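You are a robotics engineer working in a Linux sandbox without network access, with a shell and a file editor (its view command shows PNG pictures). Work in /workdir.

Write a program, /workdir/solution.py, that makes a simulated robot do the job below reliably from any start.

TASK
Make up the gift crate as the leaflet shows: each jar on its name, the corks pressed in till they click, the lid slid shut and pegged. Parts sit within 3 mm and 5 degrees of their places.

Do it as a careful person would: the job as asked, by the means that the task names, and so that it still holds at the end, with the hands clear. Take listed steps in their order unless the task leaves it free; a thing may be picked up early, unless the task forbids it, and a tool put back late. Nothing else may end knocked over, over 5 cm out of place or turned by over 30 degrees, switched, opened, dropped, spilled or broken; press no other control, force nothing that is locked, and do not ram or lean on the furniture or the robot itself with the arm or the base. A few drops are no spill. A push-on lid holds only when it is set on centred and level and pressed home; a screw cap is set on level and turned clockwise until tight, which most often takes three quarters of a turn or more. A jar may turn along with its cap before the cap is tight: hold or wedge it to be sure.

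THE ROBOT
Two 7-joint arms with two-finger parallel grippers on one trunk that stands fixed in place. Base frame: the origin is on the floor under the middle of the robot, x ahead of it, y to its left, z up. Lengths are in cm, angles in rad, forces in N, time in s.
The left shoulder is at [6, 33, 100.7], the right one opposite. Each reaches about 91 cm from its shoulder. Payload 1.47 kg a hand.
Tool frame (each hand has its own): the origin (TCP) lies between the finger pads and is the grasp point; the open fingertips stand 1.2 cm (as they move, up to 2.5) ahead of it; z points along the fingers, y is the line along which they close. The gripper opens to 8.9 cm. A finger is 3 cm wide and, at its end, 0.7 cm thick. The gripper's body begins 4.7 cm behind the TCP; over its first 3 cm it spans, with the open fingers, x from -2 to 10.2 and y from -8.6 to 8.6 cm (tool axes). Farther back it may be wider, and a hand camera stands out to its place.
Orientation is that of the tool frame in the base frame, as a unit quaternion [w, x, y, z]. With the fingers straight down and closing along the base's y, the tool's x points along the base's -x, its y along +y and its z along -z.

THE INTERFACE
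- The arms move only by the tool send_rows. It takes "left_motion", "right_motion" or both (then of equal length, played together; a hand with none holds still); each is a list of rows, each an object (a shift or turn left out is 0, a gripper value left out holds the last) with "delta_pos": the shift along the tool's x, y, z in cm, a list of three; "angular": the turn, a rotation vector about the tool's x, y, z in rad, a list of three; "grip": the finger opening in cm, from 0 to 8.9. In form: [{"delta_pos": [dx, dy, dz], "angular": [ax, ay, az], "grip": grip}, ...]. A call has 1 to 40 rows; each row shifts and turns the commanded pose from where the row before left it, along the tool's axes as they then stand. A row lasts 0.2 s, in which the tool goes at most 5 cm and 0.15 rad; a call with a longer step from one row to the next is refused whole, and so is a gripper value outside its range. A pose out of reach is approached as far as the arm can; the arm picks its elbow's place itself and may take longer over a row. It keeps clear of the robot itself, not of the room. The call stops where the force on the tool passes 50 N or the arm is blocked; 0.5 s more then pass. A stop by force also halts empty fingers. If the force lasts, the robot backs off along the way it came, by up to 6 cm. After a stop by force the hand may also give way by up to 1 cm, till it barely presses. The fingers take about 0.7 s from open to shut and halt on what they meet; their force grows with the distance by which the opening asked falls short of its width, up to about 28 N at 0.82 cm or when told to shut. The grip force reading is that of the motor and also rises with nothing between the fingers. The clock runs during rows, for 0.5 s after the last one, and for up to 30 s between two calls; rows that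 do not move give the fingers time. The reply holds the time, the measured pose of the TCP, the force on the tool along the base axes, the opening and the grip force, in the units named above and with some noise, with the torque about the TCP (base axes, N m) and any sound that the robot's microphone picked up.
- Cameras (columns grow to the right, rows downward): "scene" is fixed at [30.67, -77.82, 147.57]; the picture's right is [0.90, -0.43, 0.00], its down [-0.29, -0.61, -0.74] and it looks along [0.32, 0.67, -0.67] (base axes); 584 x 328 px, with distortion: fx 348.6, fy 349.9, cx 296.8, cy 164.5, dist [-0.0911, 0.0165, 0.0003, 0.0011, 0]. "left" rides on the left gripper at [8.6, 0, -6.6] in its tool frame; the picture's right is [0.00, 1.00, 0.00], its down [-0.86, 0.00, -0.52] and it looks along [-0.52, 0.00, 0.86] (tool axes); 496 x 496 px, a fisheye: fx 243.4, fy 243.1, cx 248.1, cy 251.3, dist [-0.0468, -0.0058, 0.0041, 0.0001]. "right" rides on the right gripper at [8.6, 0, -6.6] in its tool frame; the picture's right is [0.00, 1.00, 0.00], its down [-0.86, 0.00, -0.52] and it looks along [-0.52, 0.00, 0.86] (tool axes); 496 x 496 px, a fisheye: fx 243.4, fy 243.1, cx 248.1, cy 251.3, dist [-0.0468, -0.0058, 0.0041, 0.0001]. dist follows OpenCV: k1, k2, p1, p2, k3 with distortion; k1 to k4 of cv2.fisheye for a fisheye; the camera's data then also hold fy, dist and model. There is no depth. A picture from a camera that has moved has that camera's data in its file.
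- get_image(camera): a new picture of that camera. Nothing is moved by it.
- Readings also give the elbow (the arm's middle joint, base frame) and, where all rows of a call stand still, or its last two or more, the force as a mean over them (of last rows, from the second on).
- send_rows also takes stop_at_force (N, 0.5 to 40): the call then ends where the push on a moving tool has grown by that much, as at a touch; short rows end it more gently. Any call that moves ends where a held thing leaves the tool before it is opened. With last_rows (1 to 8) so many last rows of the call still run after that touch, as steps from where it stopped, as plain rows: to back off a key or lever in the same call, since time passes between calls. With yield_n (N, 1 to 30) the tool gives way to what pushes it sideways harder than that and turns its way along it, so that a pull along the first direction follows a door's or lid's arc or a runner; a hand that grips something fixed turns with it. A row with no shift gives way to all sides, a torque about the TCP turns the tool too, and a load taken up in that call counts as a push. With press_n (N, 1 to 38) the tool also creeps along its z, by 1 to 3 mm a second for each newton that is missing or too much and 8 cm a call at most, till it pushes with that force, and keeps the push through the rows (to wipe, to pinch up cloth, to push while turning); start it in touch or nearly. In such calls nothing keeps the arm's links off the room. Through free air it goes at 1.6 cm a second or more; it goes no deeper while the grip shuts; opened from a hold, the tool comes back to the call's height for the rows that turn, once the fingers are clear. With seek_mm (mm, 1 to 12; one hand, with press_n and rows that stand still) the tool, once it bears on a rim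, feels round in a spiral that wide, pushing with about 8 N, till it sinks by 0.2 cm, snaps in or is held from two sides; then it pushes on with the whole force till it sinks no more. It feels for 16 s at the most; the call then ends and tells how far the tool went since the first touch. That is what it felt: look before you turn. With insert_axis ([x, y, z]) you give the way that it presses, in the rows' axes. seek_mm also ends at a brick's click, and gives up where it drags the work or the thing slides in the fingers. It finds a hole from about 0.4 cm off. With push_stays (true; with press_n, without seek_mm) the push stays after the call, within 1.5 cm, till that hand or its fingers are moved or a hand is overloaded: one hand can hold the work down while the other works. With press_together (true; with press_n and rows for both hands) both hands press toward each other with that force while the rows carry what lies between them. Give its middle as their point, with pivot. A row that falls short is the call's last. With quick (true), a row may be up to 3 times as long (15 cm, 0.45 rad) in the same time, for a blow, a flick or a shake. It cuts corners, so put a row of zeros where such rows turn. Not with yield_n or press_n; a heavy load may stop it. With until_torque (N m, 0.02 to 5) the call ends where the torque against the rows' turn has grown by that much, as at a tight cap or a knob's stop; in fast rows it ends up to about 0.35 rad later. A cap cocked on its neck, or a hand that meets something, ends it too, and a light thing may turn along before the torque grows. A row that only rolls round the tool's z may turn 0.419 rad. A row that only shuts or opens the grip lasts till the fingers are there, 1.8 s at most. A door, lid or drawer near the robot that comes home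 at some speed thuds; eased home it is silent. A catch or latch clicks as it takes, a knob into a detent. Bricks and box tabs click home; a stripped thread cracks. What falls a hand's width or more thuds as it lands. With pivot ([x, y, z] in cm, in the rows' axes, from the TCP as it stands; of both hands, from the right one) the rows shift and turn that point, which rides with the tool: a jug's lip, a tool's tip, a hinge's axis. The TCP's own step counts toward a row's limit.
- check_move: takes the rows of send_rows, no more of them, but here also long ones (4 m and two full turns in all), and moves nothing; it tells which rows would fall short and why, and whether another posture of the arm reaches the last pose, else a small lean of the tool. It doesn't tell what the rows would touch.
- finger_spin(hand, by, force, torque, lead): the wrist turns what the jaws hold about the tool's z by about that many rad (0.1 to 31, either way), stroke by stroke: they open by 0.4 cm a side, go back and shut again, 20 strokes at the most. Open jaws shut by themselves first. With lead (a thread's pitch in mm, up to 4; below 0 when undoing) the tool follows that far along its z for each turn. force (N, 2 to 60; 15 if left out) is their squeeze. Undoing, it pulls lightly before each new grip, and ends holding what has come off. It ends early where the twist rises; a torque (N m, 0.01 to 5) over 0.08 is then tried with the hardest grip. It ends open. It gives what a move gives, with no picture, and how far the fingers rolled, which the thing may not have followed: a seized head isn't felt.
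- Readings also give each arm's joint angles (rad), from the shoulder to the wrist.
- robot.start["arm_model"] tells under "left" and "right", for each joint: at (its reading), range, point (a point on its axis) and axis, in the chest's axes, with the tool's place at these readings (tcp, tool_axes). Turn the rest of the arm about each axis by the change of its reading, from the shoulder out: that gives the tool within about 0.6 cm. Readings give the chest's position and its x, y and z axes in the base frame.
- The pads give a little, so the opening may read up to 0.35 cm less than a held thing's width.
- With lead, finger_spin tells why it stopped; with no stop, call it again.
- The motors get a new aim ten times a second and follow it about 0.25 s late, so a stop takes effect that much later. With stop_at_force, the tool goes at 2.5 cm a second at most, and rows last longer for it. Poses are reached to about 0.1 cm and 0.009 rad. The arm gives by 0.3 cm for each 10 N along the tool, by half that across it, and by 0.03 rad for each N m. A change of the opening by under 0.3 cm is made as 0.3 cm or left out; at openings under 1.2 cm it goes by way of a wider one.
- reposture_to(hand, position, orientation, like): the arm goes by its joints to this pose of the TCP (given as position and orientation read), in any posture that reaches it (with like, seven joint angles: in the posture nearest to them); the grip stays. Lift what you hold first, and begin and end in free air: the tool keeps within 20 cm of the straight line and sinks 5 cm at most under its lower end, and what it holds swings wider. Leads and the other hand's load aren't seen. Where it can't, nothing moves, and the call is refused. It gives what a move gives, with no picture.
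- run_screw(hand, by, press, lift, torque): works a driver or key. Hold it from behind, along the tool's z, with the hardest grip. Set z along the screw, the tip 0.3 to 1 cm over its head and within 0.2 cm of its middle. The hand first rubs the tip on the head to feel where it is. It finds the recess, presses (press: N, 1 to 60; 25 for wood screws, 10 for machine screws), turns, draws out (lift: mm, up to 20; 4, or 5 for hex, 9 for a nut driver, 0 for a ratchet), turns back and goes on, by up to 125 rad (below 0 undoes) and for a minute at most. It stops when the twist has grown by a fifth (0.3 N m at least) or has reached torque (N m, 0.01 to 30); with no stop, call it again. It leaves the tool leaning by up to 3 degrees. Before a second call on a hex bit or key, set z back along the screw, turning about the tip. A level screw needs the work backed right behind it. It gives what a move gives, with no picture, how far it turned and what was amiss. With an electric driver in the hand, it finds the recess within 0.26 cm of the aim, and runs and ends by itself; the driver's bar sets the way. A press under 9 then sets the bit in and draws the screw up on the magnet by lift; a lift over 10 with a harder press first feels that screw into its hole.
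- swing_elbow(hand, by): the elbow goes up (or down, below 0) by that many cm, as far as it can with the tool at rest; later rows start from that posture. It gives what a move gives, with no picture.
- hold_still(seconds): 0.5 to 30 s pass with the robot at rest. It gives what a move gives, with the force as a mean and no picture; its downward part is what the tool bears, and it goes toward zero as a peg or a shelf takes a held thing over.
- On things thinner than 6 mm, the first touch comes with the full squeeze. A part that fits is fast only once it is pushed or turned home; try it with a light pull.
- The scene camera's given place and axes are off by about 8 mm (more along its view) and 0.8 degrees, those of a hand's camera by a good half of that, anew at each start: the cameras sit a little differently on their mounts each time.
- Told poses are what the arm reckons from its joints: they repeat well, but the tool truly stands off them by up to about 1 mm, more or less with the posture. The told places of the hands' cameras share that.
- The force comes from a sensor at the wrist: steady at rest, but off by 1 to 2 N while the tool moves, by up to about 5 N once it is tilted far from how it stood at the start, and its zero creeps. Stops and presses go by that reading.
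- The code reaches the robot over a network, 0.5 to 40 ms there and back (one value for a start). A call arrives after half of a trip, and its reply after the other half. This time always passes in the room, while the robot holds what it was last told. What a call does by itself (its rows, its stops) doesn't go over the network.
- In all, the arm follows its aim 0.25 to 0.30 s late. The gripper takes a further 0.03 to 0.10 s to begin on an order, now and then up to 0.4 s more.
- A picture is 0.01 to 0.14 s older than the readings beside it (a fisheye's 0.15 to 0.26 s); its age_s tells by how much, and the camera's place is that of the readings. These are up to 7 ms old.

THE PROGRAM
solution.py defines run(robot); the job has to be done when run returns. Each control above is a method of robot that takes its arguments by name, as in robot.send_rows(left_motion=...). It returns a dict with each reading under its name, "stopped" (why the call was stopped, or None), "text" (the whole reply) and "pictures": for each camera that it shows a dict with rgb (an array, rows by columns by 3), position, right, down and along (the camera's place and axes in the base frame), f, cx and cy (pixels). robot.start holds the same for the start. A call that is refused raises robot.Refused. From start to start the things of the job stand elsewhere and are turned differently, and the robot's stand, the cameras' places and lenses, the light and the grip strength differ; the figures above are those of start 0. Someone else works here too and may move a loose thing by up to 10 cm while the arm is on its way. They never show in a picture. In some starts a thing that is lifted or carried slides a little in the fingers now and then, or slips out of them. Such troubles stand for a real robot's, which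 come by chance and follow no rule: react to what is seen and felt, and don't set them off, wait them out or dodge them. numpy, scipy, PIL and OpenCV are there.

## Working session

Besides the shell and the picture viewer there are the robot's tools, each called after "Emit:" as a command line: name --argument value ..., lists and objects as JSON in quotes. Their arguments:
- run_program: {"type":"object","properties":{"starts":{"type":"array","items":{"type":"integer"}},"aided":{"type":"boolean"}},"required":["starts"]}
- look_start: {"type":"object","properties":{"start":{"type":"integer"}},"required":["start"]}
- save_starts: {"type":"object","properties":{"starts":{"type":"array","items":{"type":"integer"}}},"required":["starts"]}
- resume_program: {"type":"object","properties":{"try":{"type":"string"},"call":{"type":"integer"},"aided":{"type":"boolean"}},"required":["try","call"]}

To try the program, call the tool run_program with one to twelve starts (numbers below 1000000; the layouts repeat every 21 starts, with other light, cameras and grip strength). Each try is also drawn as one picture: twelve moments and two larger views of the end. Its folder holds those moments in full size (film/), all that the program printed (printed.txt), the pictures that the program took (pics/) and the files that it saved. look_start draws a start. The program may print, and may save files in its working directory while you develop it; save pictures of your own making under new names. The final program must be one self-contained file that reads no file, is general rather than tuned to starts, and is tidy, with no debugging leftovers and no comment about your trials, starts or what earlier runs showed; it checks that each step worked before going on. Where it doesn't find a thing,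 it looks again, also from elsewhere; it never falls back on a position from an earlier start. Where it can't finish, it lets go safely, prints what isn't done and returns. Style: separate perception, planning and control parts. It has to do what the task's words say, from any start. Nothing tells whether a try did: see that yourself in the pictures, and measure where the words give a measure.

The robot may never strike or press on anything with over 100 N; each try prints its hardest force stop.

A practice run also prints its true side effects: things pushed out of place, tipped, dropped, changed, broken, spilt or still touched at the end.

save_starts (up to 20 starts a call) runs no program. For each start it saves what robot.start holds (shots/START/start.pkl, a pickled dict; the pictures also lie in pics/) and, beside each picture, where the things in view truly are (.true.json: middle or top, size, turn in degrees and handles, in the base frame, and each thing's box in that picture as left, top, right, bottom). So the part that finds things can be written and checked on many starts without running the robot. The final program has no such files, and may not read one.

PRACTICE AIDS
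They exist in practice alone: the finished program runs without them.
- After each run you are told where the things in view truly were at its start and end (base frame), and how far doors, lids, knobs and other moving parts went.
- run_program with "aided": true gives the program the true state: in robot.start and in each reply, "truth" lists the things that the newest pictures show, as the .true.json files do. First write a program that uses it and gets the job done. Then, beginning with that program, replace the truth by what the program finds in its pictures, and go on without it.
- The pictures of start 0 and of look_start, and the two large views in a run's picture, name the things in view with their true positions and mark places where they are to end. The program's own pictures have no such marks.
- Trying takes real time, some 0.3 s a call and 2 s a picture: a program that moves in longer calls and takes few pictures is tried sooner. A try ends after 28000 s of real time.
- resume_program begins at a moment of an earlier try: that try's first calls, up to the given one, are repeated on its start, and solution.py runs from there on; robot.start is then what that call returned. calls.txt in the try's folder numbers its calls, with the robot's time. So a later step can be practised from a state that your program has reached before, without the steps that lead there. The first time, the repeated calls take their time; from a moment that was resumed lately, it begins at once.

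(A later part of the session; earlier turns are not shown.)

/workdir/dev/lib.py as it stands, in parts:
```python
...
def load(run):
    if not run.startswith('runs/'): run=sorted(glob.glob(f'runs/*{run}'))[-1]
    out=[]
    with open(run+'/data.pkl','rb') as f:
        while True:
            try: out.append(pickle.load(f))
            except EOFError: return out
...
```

```bash
cd /workdir; cat src/00_head.py src/10_geometry.py src/20_kit.py
```

```text
"""Makes up the gift crate: dividers, jars, corks, lid and pegs, in the leaflet's order.

The file has these parts: geometry and the robot's build, the kit's shapes, perception,
planning, control, and the job itself. Lengths are in cm, angles in rad, forces in N.
"""
import re
from functools import lru_cache
from itertools import product

import cv2
import numpy as np
from scipy import ndimage
from scipy.optimize import least_squares
from scipy.spatial import ConvexHull
from scipy.spatial.transform import Rotation
# ======================================================================================
# Geometry: frames and solids
# ======================================================================================

UP = np.array([0.0, 0.0, 1.0])


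def unit(v):
    return v / (np.linalg.norm(v, axis=-1, keepdims=True) + 1e-12)


def wrap(angle, period=2 * np.pi):
    return (angle + period / 2) % period - period / 2


def turn(vector):
    """Rotation matrix of a rotation vector."""
    return Rotation.from_rotvec(vector).as_matrix()


def turn_z(angle):
    c, s = np.cos(angle), np.sin(angle)
    return np.array([[c, -s, 0.0], [s, c, 0.0], [0.0, 0.0, 1.0]])


def turned(points, axes):
    """One copy of the points for each of a stack of orientations."""
    return points @ np.swapaxes(axes, -1, -2)


def turn_vector(matrix):
    return Rotation.from_matrix(matrix).as_rotvec()


def heading(v):
    return float(np.arctan2(v[1], v[0]))


class Frame:
    """A rigid pose: origin p and axes R. Calling it maps local points outward."""

    def __init__(self, p=(0.0, 0.0, 0.0), R=None):
        self.p = np.array(p, float)
        self.R = np.eye(3) if R is None else np.array(R, float)

    @staticmethod
    def upright(x, y, z, yaw=0.0):
        return Frame((x, y, z), turn_z(yaw))

    def __call__(self, points):
        return np.asarray(points, float) @ self.R.T + self.p

    def __matmul__(self, other):
        return Frame(self(other.p), self.R @ other.R)

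    def local(self, points):
        return (np.asarray(points, float) - self.p) @ self.R

    def inverse(self):
        return Frame(-self.p @ self.R, self.R.T)

    def shifted(self, vector):
        return Frame(self.p + vector, self.R)

    def raised(self, height):
        return self.shifted(UP * height)

    def nudged(self, step):
        """The frame after a shift step[:3] and a turn step[3:6] in its own axes."""
        return self @ Frame(step[:3], turn(step[3:6]))

    @property
    def yaw(self):
        return heading(self.R[:, 0])

    @property
    def tilt(self):
        return float(np.arccos(np.clip(self.R[2, 2], -1.0, 1.0)))


class Solid:
    """A box, or a cylinder along z (round=True), given by its middle and half sizes."""

    def __init__(self, frame, half, round=False):
        self.frame, self.half, self.round = frame, np.array(half, float), round

    @staticmethod
    def box(xs, ys, zs):
        low, high = np.sort([xs, ys, zs]).T
        return Solid(Frame((low + high) / 2), (high - low) / 2)

    @staticmethod
    def cylinder(radius, zs):
        return Solid(Frame((0, 0, np.mean(zs))), (radius, radius, (zs[1] - zs[0]) / 2), True)

    def placed(self, frame):
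        return Solid(frame @ self.frame, self.half, self.round)

    def grown(self, by):
        return Solid(self.frame, self.half + by, self.round)

    def entry(self, eye, ways):
        """How many times its way each ray from the eye goes before it meets this solid; infinite if it doesn't."""
        o, d, half = self.frame.local(eye), ways @ self.frame.R, self.half
        d = np.where(np.abs(d) < 1e-9, 1e-9, d)
        a, b = (-half - o) / d, (half - o) / d
        enter, leave = np.minimum(a, b).max(-1), np.maximum(a, b).min(-1)
        if self.round:
            dd, od = (d[..., :2] ** 2).sum(-1), d[..., :2] @ o[:2]
            root = np.sqrt(np.maximum(od ** 2 - dd * (o[:2] @ o[:2] - half[0] ** 2), 0))
            enter, leave = np.maximum(enter, (-od - root) / dd), np.minimum(leave, (root - od) / dd)
        return np.where((enter < leave) & (leave > 0), enter, np.inf)

    def size_from(self, eye):
        """The angle, seen from the eye, from this solid's middle to beyond its border."""
        ratio = np.linalg.norm(self.half) / np.linalg.norm(self.frame.p - eye)
        return np.arcsin(ratio) if ratio < 1 else np.pi

    def gap(self, points):
        """How far the points are outside this solid; below 0 they are in it."""
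        beyond = np.abs(self.frame.local(points))
        if self.round:
            beyond[..., :2] = np.linalg.norm(beyond[..., :2], axis=-1, keepdims=True)
        return (beyond - self.half).max(-1)

    def corners(self):
        if self.round:
            return self.frame(np.vstack([ring(self.half[0], z, 32) for z in (-self.half[2], self.half[2])]))
        return self.frame(np.array(list(product((-1, 1), repeat=3))) * self.half)

    def edges(self, eye):
        """Pairs of corners; of a cylinder, along its two rims and down its sides as seen from the eye."""
        corners = self.corners()
        if not self.round:
            return [corners[[k, k | bit]] for k, bit in product(range(8), (1, 2, 4)) if not k & bit]
        rims, nearest = corners.reshape(2, 32, 3), np.linalg.norm(corners - eye, axis=1).argmin()
        return [rim[[k - 1, k]] for rim in rims for k in range(32)] + [rims[:, (nearest + k) % 32] for k in (-7, 7)]


def ring(radius, z, count=48):
    a = np.linspace(0, 2 * np.pi, count, endpoint=False)
    return np.stack([radius * np.cos(a), radius * np.sin(a), np.full(count, float(z))], 1)


def line(a, b, spacing):
    a, b = np.array(a, float), np.array(b, float)
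    return np.linspace(a, b, max(2, int(np.ceil(np.linalg.norm(b - a) / spacing)) + 1))


# ======================================================================================
# The robot's build
# ======================================================================================

SIDES = ("left", "right")
SHOULDER = {"left": np.array([6.0, 33.0, 100.7]), "right": np.array([6.0, -33.0, 100.7])}
WRIST_BEHIND, WRIST_ASIDE = 24.7, 7.6    # the wrist's centre, from the TCP and the tool's axis
MAX_STRETCH = 63.6                       # shoulder to wrist centre, short of a straight elbow
WIDE_OPEN = 8.9
TIP_THICK, TIP_LONG = 0.72, 0.75         # the thin end of a finger
FINGER_THICK, FINGER_LONG = 1.36, 3.95   # the finger up to where its link slants outward
LENS = np.array([8.6, 0.0, -6.6])        # hand camera in the tool frame
LENS_AXIS = unit(np.array([-0.52, 0.0, 0.86]))
FINGERS_DOWN = np.diag([1.0, -1.0, -1.0])


def tool_axes(yaw, lean=0.0, roll=0.0):
    """Fingers down with the camera towards yaw; lean swings the fingertips that way too."""
    return turn(np.multiply.outer(yaw, UP)) @ turn([roll, -lean, 0.0]) @ FINGERS_DOWN


def tool_angles(R):
    """The yaw, lean and roll that tool_axes turns into R."""
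    m = R @ FINGERS_DOWN
    yaw = np.arctan2(m[1, 0] - m[0, 1], m[0, 0] + m[1, 1])
    swing = turn_vector(turn_z(-yaw) @ m)
    return np.array([yaw, -swing[1], swing[0]])


def bearing(side, point):
    """Direction from a shoulder to a point."""
    return heading(np.asarray(point)[:2] - SHOULDER[side][:2])


def stretch(side, p, R):
    """How far the wrist's centre has to be from the shoulder; takes stacks of poses too."""
    axis = R[..., 2]
    wrist = p - WRIST_BEHIND * axis - SHOULDER[side]
    along = (wrist * axis).sum(-1)
    aside = np.linalg.norm(wrist - along[..., None] * axis, axis=-1)
    return np.hypot(along, aside - WRIST_ASIDE)


def tip_ahead(opening):
    """How far the fingertips stand ahead of the TCP; their links swing them forward."""
    return np.sqrt(5.5 ** 2 - (opening / 2 - 0.9) ** 2) - 3.0


def gripper_solids(opening):
    """The gripper in its tool frame, as far as it gets into its camera's way."""
    tip, inner = tip_ahead(opening), opening / 2
    solids = [Solid.box((-2.3, 3.3), (-5.6, 5.6), (-22.0, -4.1))]
    for s in (-1, 1):
        solids += [Solid.box((-1.5, 1.5), (s * inner, s * (inner + TIP_THICK)), (tip - TIP_LONG, tip)),
                   Solid.box((-1.5, 1.5), (s * inner, s * (inner + FINGER_THICK)), (tip - 7.0, tip - TIP_LONG)),
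                   Solid(Frame((0, s * (inner + 2.5), tip - 6.0), turn([s * 0.86, 0, 0])), (1.4, 1.0, 2.8))]
    return solids


def hand_solids(opening):
    """The gripper with its camera and the box on its back."""
    return gripper_solids(opening) + [Solid.box((3.3, 10.5), (-2.4, 2.4), (-16.0, -5.5)),
                                      Solid.box((-5.8, -2.3), (-4.0, 4.0), (-22.0, -7.2))]


def gripper_points(opening):
    """Points on the edges of the gripper that could touch something, from the middle of its tips."""
    inner, body = opening / 2, -4.2 - tip_ahead(opening)
    profile = [(0.0, 0.0), (TIP_THICK, 0.0), (FINGER_THICK, -TIP_LONG), (FINGER_THICK, -FINGER_LONG),
               (FINGER_THICK + 3.2, -FINGER_LONG - 3.2)]
    parts = []
    for s in (-1, 1):
        corners = np.array([[(x, s * (inner + y), z) for y, z in profile] for x in (-1.5, 1.5)])
        parts += [line(corners[0, k], corners[1, k], 0.4) for k in range(4)]
        parts += [line(edge[k], edge[k + 1], 0.45)[1:] for edge in corners for k in (2, 3)]
    for xs, half, z in (((-2.6, 3.4), 5.6, body), ((6.6, 10.5), 2.4, body - 1.4), ((-5.8, -2.6), 2.1, body - 3.0)):
        loop = [(xs[0], -half, z), (xs[1], -half, z), (xs[1], half, z), (xs[0], half, z)]
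        parts += [line(loop[k - 1], loop[k], 0.9)[1:] for k in range(4)]
    return np.vstack(parts)
# ======================================================================================
# The kit: shapes and colours of its parts, each in a frame under its middle
# ======================================================================================

TABLE_TOP, TABLE_EDGE = 74.0, 50.0
TABLE_RGB = np.array([86.0, 109.0, 132.0])
# Colour under the light that gives the table TABLE_RGB, and the spread of its tone.
COLOURS = {
    "table": (TABLE_RGB, (0.10, 0.10, 1.2)),
    "wood": ((150, 126, 84), (0.16, 0.25, 1.0)),
    "plywood": ((156, 124, 80), (0.08, 0.12, 0.9)),
    "label": ((140, 140, 134), (0.10, 0.14, 1.0)),
    "cork": ((140, 113, 77), (0.12, 0.18, 0.7)),
    "bar": ((84, 57, 41), (0.13, 0.16, 0.5)),
    "hole": ((30, 24, 18), (0.30, 0.40, 0.5)),
    "pesto": ((71, 116, 50), (0.20, 0.35, 0.9)),
    "olive": ((45, 44, 47), (0.08, 0.09, 0.35)),
    "pepper": ((133, 42, 33), (0.25, 0.25, 0.9)),
    "honey": ((170, 143, 56), (0.12, 0.28, 0.7)),
    "salt": ((176, 182, 184), (0.07, 0.08, 0.33)),
    "chilli": ((160, 96, 40), (0.18, 0.35, 0.8)),
    "juniper": ((60, 48, 86), (0.16, 0.22, 0.8)),
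    "saffron": ((168, 150, 44), (0.12, 0.35, 0.8)),
}
BACK_ROW = ("pesto", "olive", "pepper", "honey")
FRONT_ROW = ("salt", "chilli", "juniper", "saffron")

# The crate's x runs towards its low end, where the lid goes in; its y points to the back.
PITCH = 6.4
FLOOR, RIM, SILL = 0.6, 7.4, 6.3
GUIDE_TOP = 4.5
CELLS = {name: np.array([PITCH * (i - 1.5), y, FLOOR])
         for row, y in ((BACK_ROW, PITCH / 2), (FRONT_ROW, -PITCH / 2)) for i, name in enumerate(row)}
HOLES = [np.array([13.6, y, SILL]) for y in (4.0, -4.0)]
DIVIDER_HEIGHT, STAND_LIFT = 3.6, 0.4
LID_PLATE, BAR_X, BAR_TOP = 0.42, 12.76, 1.93
CAPPED_HEIGHT, OPEN_HEIGHT = 5.3, 4.2
CORK_RADIUS, CORK_PLUG, CORK_HEIGHT = 1.76, 0.75, 1.9
PEG_SHANK, PEG_HEIGHT = 3.1, 4.5
ACROSS, END_TO_END, FACE_TO_FACE = ring(1.0, 0.0, 24), np.array([UP, -UP]), np.array([(0, 1, 0), (0, -1, 0)], float)


class Outline:
    """The silhouette of a convex set of points; it may be known to show one colour against another."""

    def __init__(self, points, inside=None, outside="table", spot=False):
        self.points, self.spot = np.asarray(points, float), spot
        self.colours = (inside, outside) if inside else None

    def trace(self, eye, spacing):
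        """Points on the silhouette seen from the eye, and the way it runs at each."""
        ahead = unit(self.points.mean(0) - eye)
        across = unit(np.cross(ahead, [0.31, 0.57, 0.76]))
        rays = self.points - eye
        flat = rays @ np.stack([across, np.cross(ahead, across)], 1) / np.maximum(rays @ ahead, 1e-3)[:, None]
        loop = self.points[ConvexHull(flat, qhull_options="QJ").vertices]
        return sample_segments(loop, np.roll(loop, -1, 0), spacing)


class Edges:
    """The border of a flat upward face, given anticlockwise from above, with sides left out."""

    spot = False

    def __init__(self, corners, z, inside, outside="table", sides=None):
        loop = np.c_[corners, np.full(len(corners), z)]
        sides = list(range(len(loop))) if sides is None else list(sides)
        self.starts, self.ends = loop[sides], np.roll(loop, -1, 0)[sides]
        self.colours = (inside, outside)

    def trace(self, eye, spacing):
        points, ways = sample_segments(self.starts, self.ends, spacing)
        return points, -ways


def sample_segments(starts, ends, spacing):
    lengths = np.linalg.norm(ends - starts, axis=1)
    bounds = np.r_[0, np.cumsum(lengths)]
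    count = max(16, int(bounds[-1] / spacing))
    at = (np.arange(count) + 0.5) * bounds[-1] / count
    index = np.searchsorted(bounds, at) - 1
    ways = unit(ends - starts)[index]
    return starts[index] + ways * (at - bounds[index])[:, None], ways


def rectangle(xs, ys):
    return np.array([(xs[0], ys[0]), (xs[1], ys[0]), (xs[1], ys[1]), (xs[0], ys[1])], float)


def lathe(*profile):
    return np.vstack([ring(radius, z) for radius, z in profile])


def prism(corners, zs):
    return np.vstack([np.c_[corners, np.full(len(corners), z)] for z in zs])


class Sketch:
    """A rough drawing of a part, for seeking it in any pose: dabs of its colours and strokes along its edges.

    A dab is (point, normal, area, colour), a stroke (point, way, length, normal on one side, on the other).
    """

    def __init__(self, dabs, strokes, hull):
        self.dabs, self.normals, self.areas, colours = (np.array(column) for column in zip(*dabs))
        self.palette, self.colours = np.unique(colours, return_inverse=True)
        self.strokes, self.ways, self.lengths, *self.sides = (np.array(column, float) for column in zip(*strokes))
        self.hull, self.middle = hull, (hull.min(0) + hull.max(0)) / 2


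def lathe_sketch(profile, colours):
    """A round part, given from the middle of its foot to that of its top, as drawn from its x side."""
    corners = np.array([(radius, 0.0, z) for radius, z in profile])
    middles, ways = (corners[1:] + corners[:-1]) / 2, np.diff(corners, axis=0)
    lengths, normals = np.linalg.norm(ways, axis=1), np.cross((0.0, 1.0, 0.0), unit(ways))
    dabs, strokes = [], []
    for spin in map(turn_z, np.radians(np.arange(0, 360, 40))):
        dabs += [(spin @ p, spin @ n, length * p[0], colour) for p, n, length, colour in zip(middles, normals, lengths, colours)
                 if (spin @ n)[0] > 0.3 or abs(n[2]) > 0.5]
        strokes += [(spin @ p, spin[:, 1], 0.7 * p[0], spin @ a, spin @ b) for p, a, b in zip(corners[1:], normals, normals[1:])
                    if spin[0, 0] > 0 or abs(a[2]) + abs(b[2]) > 0.5]
    for spin, (p, way, length) in product(map(turn_z, (np.pi / 2, -np.pi / 2)), zip(middles, ways, lengths)):
        if way[2] > 0.7:
            strokes += [(spin @ (p + k * way), spin @ unit(way), length, (1, 0, 0), (1, 0, 0)) for k in (-0.25, 0.25)]
    return Sketch(dabs, strokes, np.vstack([ring(radius, z, 12) for radius, z in profile[1:-1]]))


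def divider_sketch(half, slots, slot_zs):
    faces = FACE_TO_FACE
    xs = np.linspace(1 - half, half - 1, 2 * int(half / 2))
    dabs = [((x, 0, z), normal, 1.0, "plywood") for x, z, normal in product(xs, (0.7, 2.9), faces)]
    strokes = [((x, 0, z), (1, 0, 0), 2.0, *faces) for x, z in product(xs, (0, DIVIDER_HEIGHT))]
    strokes += [((x, 0, z), UP, 2.0, *faces) for x, z in product((-half, half), (0.7, 1.8, 2.9))]
    strokes += [((x + dx, 0, z), UP, 0.7, *faces) for x, dx in product(slots, (-0.2, 0.2)) for z in np.linspace(*slot_zs, 4)[1:3]]
    hull = np.vstack([line((-half, y, z), (half, y, z), 0.8) for y, z in product((-0.15, 0.15), (0, DIVIDER_HEIGHT))])
    return Sketch(dabs, strokes, hull)


def lid_sketch():
    xs, ys = np.linspace(-11.5, 10.0, 6), np.linspace(-5.0, 5.0, 3)
    dabs = [((x, y, LID_PLATE), UP, 1.0, "wood") for x, y in product(xs, ys)]
    dabs += [((BAR_X, y, BAR_TOP), UP, 3.0, "bar") for y in ys]
    strokes = [((x, y, LID_PLATE), (1, 0, 0), 1.0, UP, UP) for x, y in product(xs, (-6.75, 6.75))]
    strokes += [((x, y, z), (0, 1, 0), 1.0, UP, UP)
                for (x, z), y in product(((-13.55, LID_PLATE), (12.0, BAR_TOP), (13.6, BAR_TOP)), ys)]
    hull = [(x, y, 0.0) for x, y in product(np.linspace(-13.6, 13.6, 18), np.linspace(-6.75, 6.75, 9))]
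    return Sketch(dabs, strokes, np.vstack([hull, line((BAR_X, -6.25, BAR_TOP), (BAR_X, 6.25, BAR_TOP), 3.0)]))


class Shape:
    """A kind of part: its colour, plan and heights for the search, its contours and its solids.

    The contours show from above while it stands; the silhouette shows from any side and on any ground.
    A part that may fall has a sketch to be sought by and pinches to be picked up by, each given as
    (cost, point between the pads, lines to close along, width there, how far the tips may go past the point).
    """

    def __init__(self, colour, plan, heights, contours, solids, silhouette=None, stand=(), min_score=0.5):
        self.colour, self.plan, self.heights, self.min_score = colour, np.array(plan, float), heights, min_score
        self.contours, self.silhouette, self.solids = contours, silhouette or contours, solids
        self.sketch, self.pinches, self.slots = None, [], ()
        self.slope = 0.0    # of its axis as it lies on a level top
        self.stand, self.lift = stand, STAND_LIFT if stand else 0.0
        self.round = len(plan) > 8
        self.radius = float(np.linalg.norm(self.plan, axis=1).max())
        self.width = float(np.ptp(self.plan, axis=0).min())
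        corners = np.c_[self.plan, np.zeros(len(plan))]
        self.underside = np.vstack([line(corners[k - 1], corners[k], 0.5)[1:] for k in range(len(plan))])

    @property
    def hull(self):
        return self.sketch.hull if self.sketch else self.underside


def name_dots():
    return [Outline(ring(1.1, 0) + CELLS[name] + (0, 0.8, 0), name, "wood", spot=True) for name in CELLS]


def crate_shape():
    outer, inner = rectangle((-13.6, 14.4), (-7.2, 7.2)), rectangle((-12.8, 12.0), (-6.4, 6.4))
    contours = [Edges(outer, RIM, "wood", sides=(0, 2, 3)),
                Edges(inner[::-1], RIM, "wood", "hole", sides=(0, 2, 3)),
                Edges(rectangle((12.8, 14.4), (-6.2, 6.2)), SILL, "wood", sides=(1,)),
                Edges(rectangle((12.8, 14.4), (-6.2, 6.2)), SILL, "wood", "hole", sides=(3,))]
    contours += [Outline(ring(0.36, 0) + hole, "hole", "wood", spot=True) for hole in HOLES]
    solids = [Solid.box((-13.6, 14.4), (-7.2, 7.2), (0, FLOOR)),
              Solid.box((-13.6, -12.8), (-7.2, 7.2), (0, RIM)),
              Solid.box((12.8, 14.4), (-7.2, 7.2), (0, SILL)),
              Solid.box((-13.6, 14.4), (6.4, 7.2), (0, RIM)),
              Solid.box((-13.6, 14.4), (-7.2, -6.4), (0, RIM))]
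    for s in (-1, 1):
        solids += [Solid.box((x - 0.6, x + 0.6), (s * 5.6, s * 6.4), (0, GUIDE_TOP)) for x in (-PITCH, 0, PITCH)]
        solids += [Solid.box((s * 12.0, s * 12.8), (-0.6, 0.6), (0, GUIDE_TOP)),
                   Solid.box((-13.2, 14.4), (s * 6.4, s * 6.8), (SILL, SILL + 0.5))]
    return Shape("wood", outer, (0, RIM), contours + name_dots(), solids, min_score=0.28)


def divider_shape(length, clips_at, slots, slot_zs):
    half, top = length / 2, DIVIDER_HEIGHT
    side = [(-half, 0), (half, 0), (half, top - 0.3), (half - 0.3, top), (0.3 - half, top), (-half, top - 0.3)]
    points = [(x, y, z) for x, z in side for y in (-0.15, 0.15)]
    stand = [Solid.box((x - 0.6, x + 0.6), (-y, y), (-STAND_LIFT, z))
             for x in (-clips_at, clips_at) for y, z in ((2.25, 0.0), (0.9, 1.05))]
    stand.append(Solid.box((-clips_at, clips_at), (-2.25, -1.2), (-STAND_LIFT, 0.0)))
    shape = Shape("wood", rectangle((-half, half), (-0.15, 0.15)), (0, top), [Outline(points, "wood")],
                  [Solid.box((-half, half), (-0.15, 0.15), (0, top))], [Outline(points)], stand, 0.38)
    shape.sketch = divider_sketch(half, slots, slot_zs)
    shape.slots = np.array([(x, 0.0, z) for x, z in product(slots, np.linspace(*slot_zs, 8)[1:-1])])
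    for x in np.linspace(1.2 - half, half - 1.2, 2 * int(half) - 1):
        shape.pinches += [(0.05 * abs(x), (x, 0, top / 2), END_TO_END, top, (0.8, 0.45, 0.2))]
        shape.pinches += [(0.05 * abs(x), (x, 0, z), FACE_TO_FACE, 0.3, (0.6,)) for z in (0.7, top - 0.7)]
    return shape


def jar_shape(name):
    if name in BACK_ROW:
        top, radius, rings = CAPPED_HEIGHT, 2.08, [ring(2.08, CAPPED_HEIGHT - 0.11)]
    else:
        top, radius, rings = OPEN_HEIGHT, 2.02, [ring(2.0, OPEN_HEIGHT - 0.06), ring(1.46, OPEN_HEIGHT - 0.2)]
    body = np.vstack([lathe((1.95, 0.0), (2.1, 0.3), (2.1, 3.0)), rings[0]])
    shape = Shape(name, ring(radius, 0, 24)[:, :2], (2.2, top), [Outline(points) for points in rings],
                  [Solid.cylinder(2.1, (0, top))], [Outline(body)] + [Outline(points) for points in rings])
    profile = [(0, 0), (2.05, 0), (2.1, 0.5), (2.1, 1.9), (radius, top)] + [(1.46, top)] * (name in FRONT_ROW) + [(0, top)]
    shape.sketch = lathe_sketch(profile, [name, name, "label", name, name, name])
    shape.pinches = [(0.2 * z, (0, 0, z), ACROSS, 4.1, (1.2, 0.6, 0.0, -0.4)) for z in (0.8, top / 2, top - 0.8)]
    shape.pinches += [(1.2, (0, 0, top / 2), END_TO_END, top, (0.6, -0.3, -1.1, -1.55))]
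    return shape


def cork_shape():
    top = ring(CORK_RADIUS, CORK_HEIGHT)
    head = np.vstack([ring(CORK_RADIUS, CORK_PLUG), top])
    plug = lathe((1.35, 0.0), (1.42, CORK_PLUG))
    solids = [Solid.cylinder(CORK_RADIUS, (CORK_PLUG, CORK_HEIGHT)), Solid.cylinder(1.4, (0, CORK_PLUG))]
    shape = Shape("cork", top[::2, :2], (CORK_PLUG, CORK_HEIGHT), [Outline(top)], solids,
                  [Outline(head), Outline(top), Outline(plug)], min_score=0.6)
    profile = [(0, 0), (1.35, 0), (1.42, CORK_PLUG), (CORK_RADIUS, CORK_PLUG), (CORK_RADIUS, CORK_HEIGHT), (0, CORK_HEIGHT)]
    shape.sketch = lathe_sketch(profile, ["cork"] * 5)
    shape.pinches = [(0.0, (0, 0, 1.35), ACROSS, 2 * CORK_RADIUS, (0.9, 0.4, 0.0)),
                     (0.5, (0, 0, CORK_HEIGHT / 2), END_TO_END, CORK_HEIGHT, (0.8, 0.0, -0.6))]
    return shape


def lid_shape():
    plate = [(-13.53, 6.4), (-13.53, -6.4), (-12.7, -6.72), (11.95, -6.72), (11.95, 6.72), (-12.7, 6.72)]
    contours = [Edges(plate, LID_PLATE, "wood", sides=(0, 2, 4)),
                Edges(plate, LID_PLATE, "wood", "bar", sides=(3,)),
                Edges(rectangle((12.0, 13.6), (-6.3, 6.3)), BAR_TOP, "bar", sides=(0, 1, 2)),
                Edges(rectangle((-10.35, 8.74), (-4.53, 4.53)), LID_PLATE, "wood", "wood")]
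    contours += [Outline(ring(0.36, BAR_TOP) + (BAR_X, hole[1], 0), "hole", "bar", spot=True) for hole in HOLES]
    solids = [Solid.box((-13.6, 12.0), (-6.75, 6.75), (0, LID_PLATE)),
              Solid.box((12.0, 13.6), (-6.25, 6.25), (0, BAR_TOP))]
    shape = Shape("wood", rectangle((-13.6, 13.9), (-6.75, 6.75)), (0, LID_PLATE), contours, solids)
    shape.sketch = lid_sketch()
    return shape


def peg_shape():
    head = lathe((0.8, PEG_SHANK), (0.8, PEG_HEIGHT - 0.12), (0.7, PEG_HEIGHT))
    shank = lathe((0.15, 0.0), (0.25, 0.25), (0.25, PEG_SHANK))
    solids = [Solid.cylinder(0.8, (PEG_SHANK, PEG_HEIGHT)), Solid.cylinder(0.25, (0, PEG_SHANK))]
    shape = Shape("pepper", ring(0.8, 0, 16)[:, :2], (PEG_SHANK, PEG_HEIGHT), [Outline(head)], solids,
                  [Outline(head), Outline(shank)], [Solid.cylinder(2.9, (-STAND_LIFT, 2.0))], 0.42)
    profile = [(0, 0), (0.25, 0), (0.25, PEG_SHANK), (0.8, PEG_SHANK), (0.8, PEG_HEIGHT), (0, PEG_HEIGHT)]
    shape.sketch, shape.slope = lathe_sketch(profile, ["wood"] * 2 + ["pepper"] * 3), 0.155
    shape.pinches = [(0.0, (0, 0, 1.3), ACROSS, 0.5, (0.8, 0.45, 0.25)), (0.5, (0, 0, 3.8), ACROSS, 1.6, (0.6, 0.2))]
    return shape


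def leaflet_solids():
    """The leaflet leans back from its foot; x runs along the foot and y away from the robot."""
    return [Solid.box((-22.0, 22.0), (0.47 * z - 0.5, 18.0), (z, z + 1.5)) for z in np.arange(0.0, 27.0, 1.5)]


CRATE, LID, CORK, PEG = crate_shape(), lid_shape(), cork_shape(), peg_shape()
LONG_DIVIDER = divider_shape(25.5, 9.4, (-PITCH, 0.0, PITCH), (1.8, DIVIDER_HEIGHT))
SHORT_DIVIDER = divider_shape(12.7, 3.9, (0.0,), (0.0, 1.8))
JARS = {name: jar_shape(name) for name in CELLS}
```

```bash
cd /workdir; cat src/35_scene.py src/50_control.py src/55_survey.py
```

```text
class Thing:
    """A part of the kit and where it was last seen; once packed, it rides with the crate."""

    def __init__(self, name, shape, frame):
        self.name, self.shape = name, shape
        self.tried_grips = []    # tool poses from which it has not been got
        self.stand_at(frame)

    @property
    def packed(self):
        return self.carrier is not None

    @property
    def frame(self):
        return self.carrier.frame @ self.local if self.packed else self.local

    @property
    def upright(self):
        return self.frame.tilt < 0.01

    @property
    def middle(self):
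        return self.frame(self.shape.sketch.middle)

    def set(self, frame, carrier=None):
        self.carrier, self.lost = carrier, False
        self.local = carrier.frame.inverse() @ frame if carrier else frame

    def stand_at(self, frame):
        """Notes that it was found upright, in its stand if it has one."""
        self.set(frame)
        self.home, self.stand = frame, [solid.placed(frame) for solid in self.shape.stand]

    def eluded(self, pose):
        return any(np.linalg.norm(pose.p - other.p) < 0.8 and abs(pose.R[:, 1] @ other.R[:, 1]) > 0.98
                   for other in self.tried_grips)

    def solids(self):
        return [solid.placed(self.frame) for solid in self.shape.solids]


class Scene:
    """What is known of the table: the kit's parts and what else stands on it."""

    def __init__(self):
        self.things, self.fixtures = [], []
        self.crate = self.held = None

    def add(self, name, shape, frame):
        self.things.append(Thing(name, shape, frame))
        return self.things[-1]

    def of(self, *shapes):
        return [thing for thing in self.things if thing.shape in shapes]

    def loose(self, *shapes):
        return [thing for thing in self.of(*shapes) if not thing.packed]

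    def resting(self, without=None):
        return [thing for thing in self.things if thing not in (without, self.held) and not thing.lost]

    def solids(self, without=None):
        stands = [solid for thing in self.things for solid in thing.stand]
        return self.fixtures + stands + [solid for thing in self.resting(without) for solid in thing.solids()]

    def search(self, views, thing, centre):
        """How sure the views are that a lost thing lies near a point, any way up, and its frame."""
        stands = [solid for other in self.things for solid in other.stand]
        known = [(solid, ("label", "salt")) for solid in self.fixtures] + [(solid, ("olive",)) for solid in stands]
        known += [(solid, (other.shape.colour, "label")) for other in self.resting(thing) for solid in other.solids()]
        return find_anywhere(views, thing.shape, known, stands + self.fixtures, centre)

    def cork_on(self, jar):
        return next((cork for cork in self.of(CORK)
                     if cork.packed and np.linalg.norm((cork.frame.p - jar.frame.p)[:2]) < 1.5), None)

    def spot(self, view, shape, centre, reach, yaws, count=1, without=None):
        """Where things of a shape that aren't known yet stand in a view, the surest first."""
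        riders = [thing for thing in self.things if without and thing.carrier is without]
        others = [thing for thing in self.resting(without) if thing not in riders]
        blockers = [solid for thing in others for solid in thing.solids()]
        found = []
        for score, frame in search(view, shape, TABLE_TOP + shape.lift, centre, reach, yaws, count + 2, blockers):
            if len(found) == count or score < shape.min_score or any(crowds(shape, frame, other) for other in others):
                continue
            if shape in JARS.values() and jar_colour(view, frame, shape) != shape.colour:
                continue
            load = [solid.placed(frame @ thing.local) for thing in riders for solid in thing.shape.solids]
            fit = fit_standing(view, shape, frame, 0.6, blockers + load)
            if fit.share > 0.6 and fit.doubt[:2].max() < 0.2:
                found.append(fit.frame)
        return found

    def track(self, view, thing, reach=0.6):
        """Fits a thing anew near where it was; tells whether the view shows it there."""
        blockers = self.solids(thing) + (self.held.solids() if self.held else [])
        fit = fit_standing(view, thing.shape, thing.frame, reach, blockers)
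        sure = fit.share > 0.62 and fit.count >= 15 and fit.doubt[:2].max() < (0.05 if thing is self.crate else 0.2)
        unmoved = fit.share > 0.45 and fit.count >= 10 and np.linalg.norm(fit.frame.p - thing.frame.p) < 0.2
        if sure:
            thing.set(fit.frame, thing.carrier)
        return sure or (unmoved and not thing.packed and thing.shape not in (CRATE, LID))

    def review(self, view, thing):
        """Tracks a thing and notes what the view shows to be gone from its place; tells whether all is still there."""
        thing.lost = not self.track(view, thing)
        near = [other for other in self.resting(thing) if np.linalg.norm(other.frame.p - view.eye.p) < 35]
        gone = [other for other in near if not other.packed and other.shape.width > 1
                and is_gone(view, other.shape, other.frame, self.solids(other))]
        for other in gone:
            other.lost = True
        return not (thing.lost or gone)


def footprint(shape, frame):
    plan = shape.plan + np.sign(shape.plan) * (0.0, 0.8 * (shape.width < 1))
    return frame(np.c_[plan, np.zeros(len(plan))])[:, :2].astype(np.float32)


def crowds(shape, frame, thing):
    """Whether a shape at this frame would share its place with a thing."""
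    plans = footprint(shape, frame), footprint(thing.shape, thing.frame)
    return cv2.intersectConvexConvex(*plans)[0] > 0.25 * min(map(cv2.contourArea, plans))
# ======================================================================================
# Control
# ======================================================================================

class Mishap(Exception):
    """A try at a step went wrong; the step may be tried again."""


def need(result, otherwise):
    if not result:
        raise Mishap(otherwise)
    return result


class Hand:
    """Moves one arm and keeps its latest readings."""

    def __init__(self, robot, side, scene):
        self.robot, self.side, self.scene = robot, side, scene
        self.reply = robot.start
        self.mount_error = np.zeros(6)
        self.height_error = 0.0
        self.hold = None         # the frame of what it carries, in the tool frame
        self.held_width = 0.0
        self.clicks = 0          # how many clicks were heard during its moves
        self.aimed = self.pose   # the commanded pose, which the next rows go on from

    def reading(self, name):
        return self.reply[f"{self.side}_{name}"]

    @property
    def pose(self):
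        w, x, y, z = self.reading("orientation")
        return Frame(self.reading("position"), Rotation.from_quat([x, y, z, w]).as_matrix()).raised(-self.height_error)

    @property
    def opening(self):
        return max(0.0, float(self.reading("grip_width")))

    def call(self, control, **arguments):
        try:
            self.reply = getattr(self.robot, control)(**arguments)
        except self.robot.Refused as refusal:
            raise Mishap(f"a move of the {self.side} arm was refused: {refusal}") from refusal
        self.aimed = self.pose
        self.clicks += bool(re.search(r"heard:.*(snap|click)", self.reply["text"]))
        if self.hold:
            self.follow_load()

    def follow_load(self):
        thing = self.scene.held
        thing.set(self.pose @ self.hold)
        told = f"({self.side} hand): the held thing left" in (self.reply["stopped"] or "")
        if told or self.opening < max(self.held_width - 0.5, 0.12):
            thing.lost, self.hold, self.scene.held = True, None, None
            raise Mishap(f"the {thing.name} slipped out of the fingers")

    def send(self, rows, goal=None, **options):
        """Plays the rows, which lead to the goal if one is given; tells whether they ran to their end."""
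        for first in range(0, len(rows), 40):
            self.call("send_rows", **{f"{self.side}_motion": rows[first:first + 40]}, **options)
            if self.reply["stopped"]:
                return False
        if goal and np.linalg.norm(goal.p - self.pose.p) < 0.3:
            self.aimed = pose_between(goal, self.pose, 0.25, self.side)
        return True

    def rows_through(self, poses, pace, turn_pace=0.135):
        """Rows from the present pose through the given ones, easing in and out of each leg."""
        rows, here = [], self.aimed
        for goal in poses:
            start, span = here, pose_numbers(goal, self.side) - pose_numbers(here, self.side)
            length = max(np.linalg.norm(span[:3]) / pace, np.linalg.norm(span[3:]) / turn_pace)
            count = int(np.ceil(length)) + (2 if length > 1 else 0) or 1
            weights = np.minimum(1.0, np.minimum(np.arange(count) + 1, count - np.arange(count)) / 2.5)
            for share in np.cumsum(weights) / weights.sum():
                there = pose_between(start, goal, share, self.side)
                step = here.inverse() @ there
                rows.append({"delta_pos": step.p.tolist(), "angular": turn_vector(step.R).tolist()})
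                here = there
        return rows

    def move(self, *poses, pace=4.0, grip=None):
        """Goes through the poses; what it is left short by, as after a push, is made up for."""
        for legs in (poses, poses[-1:]):
            rows = self.rows_through(legs, pace) + [{}, {}]
            if grip is not None:
                rows[0]["grip"] = float(grip)
            need(self.send(rows, poses[-1]), f"the {self.side} arm was stopped")
            if not 0.3 < np.linalg.norm(self.pose.p - poses[-1].p) < 3.5 or np.linalg.norm(self.reading("wrist_force")) > 8:
                break

    def back_off(self, length):
        self.move(self.aimed.shifted(-length * self.aimed.R[:, 2]), pace=1.5)

    def close_on(self, plan):
        """Shuts the fingers; tells whether they hold something as wide as planned, and else opens them again."""
        self.grip(0.0)
        if self.reply["stopped"]:
            self.grip(0.0)
        holds = abs(self.opening - plan.width) < min(0.35, plan.width / 2)
        if not holds:
            self.grip(plan.opening)
        return holds

    def rise(self, height, pace=1.0):
        self.move(self.aimed.raised(height), pace=pace)

    def points(self, *openings):
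        """The edges of the gripper and of its load, in the tool frame."""
        points = hand_points(self.opening, *openings)
        if self.hold:
            load = self.hold(self.scene.held.shape.hull)
            points = np.vstack([points, load, load + SAG * UP])
        return points

    def head_for(self, goal, grip=None):
        """Goes to a pose over everything that stands in the way; tells whether the arm got there."""
        points = self.points() if grip is None else self.points(grip)
        *lift, goal = route(self.scene, self.side, self.pose, goal, points)
        if grip is not None and lift and self.opening < grip - 0.3:
            self.move(lift.pop(0))
        self.move(*lift, goal, pace=2.5 if self.hold else 4.0, grip=grip)
        return np.linalg.norm(self.pose.p - goal.p) < 0.6

    def travel(self, goal, grip=None):
        """Goes to a pose; an arm that falls short of it tries again from a fresh posture."""
        if not self.head_for(goal, grip):
            self.head_for(PARKED[self.side])
            self.reposture(PARKED[self.side])
            need(self.head_for(goal, grip), f"the {self.side} arm falls short")

    def creep(self, goal, force=5.0, pace=0.3, turn_pace=0.04):
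        """Goes slowly till it is there or touches something; tells whether it got there."""
        return self.send(self.rows_through([goal], pace, turn_pace) + [{}], goal, stop_at_force=force)

    def press(self, force, seconds=2.0, drag=None, **options):
        """Pushes straight down with a force, then drags sideways if asked; starts in touch or nearly."""
        rows = [{} for _ in range(int(seconds / 0.2))]
        if drag is not None:
            rows += self.rows_through([self.aimed.shifted(drag)], 0.08) + [{}, {}]
        self.send(rows, press_n=force, insert_axis=(-self.pose.R[2]).tolist(), **options)

    def grip(self, opening):
        self.send([{"grip": float(opening)}, {}], self.aimed)

    def reposture(self, pose):
        """Goes to a pose with the elbow up and the shoulder well inside its range."""
        sign = 1 if self.side == "right" else -1
        ahead = bearing(self.side, pose.p)
        like = [sign * ahead, 0.4, 0.0, 1.8, 0.0, 0.9, sign * wrap(ahead - tool_angles(pose.R)[0])]
        x, y, z, w = Rotation.from_matrix(pose.R).as_quat()
        self.call("reposture_to", hand=self.side, position=pose.raised(self.height_error).p.tolist(),
                  orientation=[w, x, y, z], like=like)

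    @property
    def contorted(self):
        """Whether the arm has drifted into a posture that costs it reach, as with its wrist bent backwards."""
        joints = self.reading("joint angles")
        return joints[5] < 0.1 or abs(joints[4]) > 1.8 or abs(joints[2]) > 1.5

    def park(self):
        there = np.linalg.norm(self.pose.p - PARKED[self.side].p) < 2 or self.head_for(PARKED[self.side])
        if self.contorted or not there:
            self.reposture(PARKED[self.side])

    def look(self, pose=None, grip=None):
        """A view from as near a pose as the arm gets."""
        if pose:
            self.head_for(pose, grip)
        picture = self.robot.get_image(camera=self.side)["pictures"][self.side]
        return View(picture, self.pose.p, self.opening, self.mount_error)

    def look_at(self, point, height=22.0, yaw=None, back=0.0):
        pose = viewpoint(self.scene, self.side, self.points(0.0, WIDE_OPEN), point, height, yaw, back)
        return self.look(pose, None if self.hold else WIDE_OPEN)


class Arms:
    """The two hands, which mostly work one at a time."""

    def __init__(self, robot, scene):
        self.hands = {side: Hand(robot, side, scene) for side in SIDES}

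    def other(self, hand):
        return next(other for other in self.hands.values() if other is not hand)

    def use(self, side):
        """The hand on one side, with the other one out of its way."""
        hand = self.hands[side]
        self.other(hand).park()
        if hand.contorted and not hand.hold:
            hand.park()
        return hand

    def nearer(self, point):
        return self.use("left" if point[1] > 4 else "right")
# ======================================================================================
# Looking around: moves the cameras and keeps the scene up to date
# ======================================================================================

LOOKOUTS = [("right", 70, -5), ("right", 57, -6), ("right", 58, -32), ("right", 76, -36), ("right", 58, -46),
            ("left", 58, 18), ("left", 74, 20), ("left", 62, 34), ("left", 80, 34), ("left", 84, 8)]


class Surveyor:
    def __init__(self, arms, scene):
        self.arms, self.scene = arms, scene
        self.views = {}

    def find(self, shape, near, count=1, yaw=0.0, without=None):
        """Frames of things of a shape, looked for from one lookout after another, the nearest first."""
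        yaws = (0.0,) if shape.round else yaw + np.radians(np.arange(-45, 46, 2.5))
        lookouts = sorted(LOOKOUTS, key=lambda lookout: np.hypot(*(np.array(lookout[1:]) - near[:2])))
        for turned_by, (side, x, y) in product((None, 0.7), lookouts):
            key, point = (turned_by, side, x, y), np.array([x, y, TABLE_TOP])
            if key not in self.views:
                self.views[key] = self.arms.use(side).look_at(point, 27.0 if shape.radius > 13 else 24.0, turned_by)
            for frame in self.scene.spot(self.views[key], shape, point, 17.0, yaws, count, without):
                yield frame
                count -= 1
            if not count:
                return
        raise Mishap(f"a {shape.colour} part is nowhere to be seen")

    def seek(self, thing, point):
        """Looks at a point from several sides; gives the likeliest pose of a lost thing near it, and its score."""
        scene, hand = self.scene, self.arms.nearer(point)
        ahead = bearing(hand.side, point)
        views = [hand.look_at(point, 20.0)] + [hand.look_at(point, 17.0, ahead + yaw, 7.0) for yaw in (-1.5, 0.0, 1.5)]
        for other in scene.resting():
            if other.shape.round and np.linalg.norm(other.frame.p - point) < 12:
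                scene.track(views[0], other, 1.0)
        return scene.search(views, thing, point)

    def find_fallen(self, thing):
        """Finds a thing that may lie any way up, beginning where it was lost."""
        last, best = thing.middle, (0.0, None)
        places = sorted((np.array([x, y, 0.0]) for _, x, y in LOOKOUTS), key=lambda place: np.hypot(*(place - last)[:2]))
        for place in [last] + places:
            point = np.r_[place[:2], TABLE_TOP + 2.5]
            for _ in range(3):
                score, frame = self.seek(thing, point)
                point, before = frame(thing.shape.sketch.middle), point
                if score < 0.08 or np.linalg.norm(point - before) < 5.0:
                    break
            best = max(best, (score, frame), key=lambda found: found[0])
            if best[0] > 0.17:
                break
        need(best[0] > 0.08, f"the {thing.name} is nowhere to be seen")
        thing.set(best[1])

    def glance(self, thing, hand=None):
        """Looks at a thing from above, and notes whether it or a neighbour has gone."""
        hand = self.arms.use(hand.side) if hand else self.arms.nearer(thing.frame.p)
        self.scene.review(hand.look_at(thing.frame.p, 22.0), thing)

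    def locate(self, thing, hand=None):
        """Makes sure where a thing is, and finds again whatever has gone from its place."""
        scene, crate = self.scene, self.scene.crate
        if not thing.lost:
            self.glance(thing, hand)
        lost = [other for other in scene.things if other.lost and other is not crate and not scene.held]
        if lost and not crate.lost:
            self.glance(crate)
        if crate.lost:
            self.views = {}
            crate.set(next(self.find(CRATE, crate.frame.p, 1, crate.frame.yaw, crate)))
        for other in lost:
            self.find_fallen(other)

    def check_hold(self, hand):
        """Sees whether what a hand carries has slid in its fingers; only the lid shows well to its own camera."""
        thing, blockers = self.scene.held, self.scene.solids()
        if thing.shape is LID:
            view = hand.look()
        else:
            watcher = self.arms.other(hand)
            pose = side_viewpoint(self.scene, watcher.side, hand.pose, thing.frame.p)
            if not pose:
                return
            view = watcher.look(pose, WIDE_OPEN)
            blockers += [solid.placed(hand.pose).grown(0.15) for solid in gripper_solids(hand.opening)]
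        fit = fit_held(view, thing.shape, thing.frame, hand.pose, blockers)
        slide = np.linalg.norm(fit.frame(thing.shape.underside) - thing.frame(thing.shape.underside), axis=1).max()
        if fit.share > 0.6 and fit.doubt[2] < 0.05 and slide > 0.25:
            hand.hold = hand.pose.inverse() @ fit.frame
            thing.set(fit.frame)

    def calibrate(self, side):
        """Finds how the camera sits on the hand, and how high the hand truly is over the table."""
        hand, crate = self.arms.use(side), self.scene.crate
        yaws, views, frames = np.radians(np.arange(-140, -39, 3)), [], []
        for k in range(6):
            view = hand.look(calibration_poses(side, crate.frame.p + UP)[k - 1]) if k else hand.look_at(crate.frame.p, 28.0)
            for _, frame in search(view, CRATE, TABLE_TOP, crate.frame.p, 12.0 if k else 20.0, yaws):
                fit = fit_floating(view, frame)
                if fit.share > 0.75 and fit.count > 150:
                    views, frames = views + [view], frames + [fit.frame]
                    crate.set(Frame.upright(*fit.frame.p[:2], TABLE_TOP, fit.frame.yaw))
        need(len(views) >= 5, "the crate is in too few views")
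        _, frame, share = calibrate(views, frames)
        need(share > 0.7, "the crate moved between the views")
        touch = need(plan_touch(side, frame((0.0, -6.8, RIM)), frame.yaw + np.pi / 2), "the crate is out of reach")
        touch = touch.shifted(touch.R[:, 0] * 1.5 * (touch.R[2, 0] > 0.01))
        hand.travel(touch.raised(2.0), grip=0.0)
        felt = hand.creep(touch.raised(0.5)) and not hand.creep(touch.raised(-0.6), 3.0, 0.08)
        table = frame.p[2] + hand.pose.p[2] - touch.p[2]
        hand.move(touch.raised(3.0))
        need(felt, "the crate's rim is not where it was seen")
        hand.mount_error, frame, share = calibrate(views, [frame] * len(views), table)
        hand.height_error += table - TABLE_TOP
        hand.aimed = hand.pose
        crate.set(Frame.upright(*frame.p[:2], TABLE_TOP, frame.yaw))

    def survey(self):
        """Finds the leaflet, which is in the arms' way, and every part of the kit."""
        scene, self.views = self.scene, {}
        scene.things, scene.fixtures = [scene.crate], []
        for height, yaw in ((30.0, 0.0), (34.0, -0.4), (26.0, 0.4)):
            foot = find_leaflet(self.arms.use("left").look_at(scene.crate.frame.p, height, yaw, 1.0))
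            if foot:
                scene.fixtures = [solid.placed(foot) for solid in leaflet_solids()]
                break
        names = sorted(CELLS, key=lambda name: name == "salt")    # glare can make any jar look white
        parts = [(f"{name} jar", JARS[name], (76 if name in BACK_ROW else 70, 24), 1, 0.0) for name in names]
        parts += [("cork", CORK, (58, 22), 4, 0.0), ("lid", LID, (76, -36), 1, -np.pi / 2),
                  ("long divider", LONG_DIVIDER, (57, -6), 1, -np.pi / 2),
                  ("short divider", SHORT_DIVIDER, (58, -32), 3, 0.0), ("peg", PEG, (58, -46), 2, 0.0)]
        for name, shape, near, count, yaw in parts:
            for frame in self.find(shape, near, count, yaw):
                scene.add(name, shape, frame)
```

```bash
cd /workdir; cat > dev/mont.py <<'P'
import pickle,glob,sys,cv2,numpy as np
ims=[]
for f in sorted(glob.glob(f'/workdir/runs/{sys.argv[1]}*/data.pkl')):
    with open(f,'rb') as h:
        for k in range(int(sys.argv[2])+1): d=pickle.load(h)
    im=cv2.imdecode(d['pic']['rgb'],1)[:,:,::-1]
    ims.append(cv2.resize(im[130:370,100:400],None,fx=1.2,fy=1.2))
while len(ims)%4: ims.append(ims[0]*0)
cv2.imwrite('/workdir/v/a.png',np.vstack([np.hstack(ims[i:i+4]) for i in range(0,len(ims),4)]))
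P
rm -f v/a.png; python3 dev/mont.py 026 0
```

```text
(no output)
```

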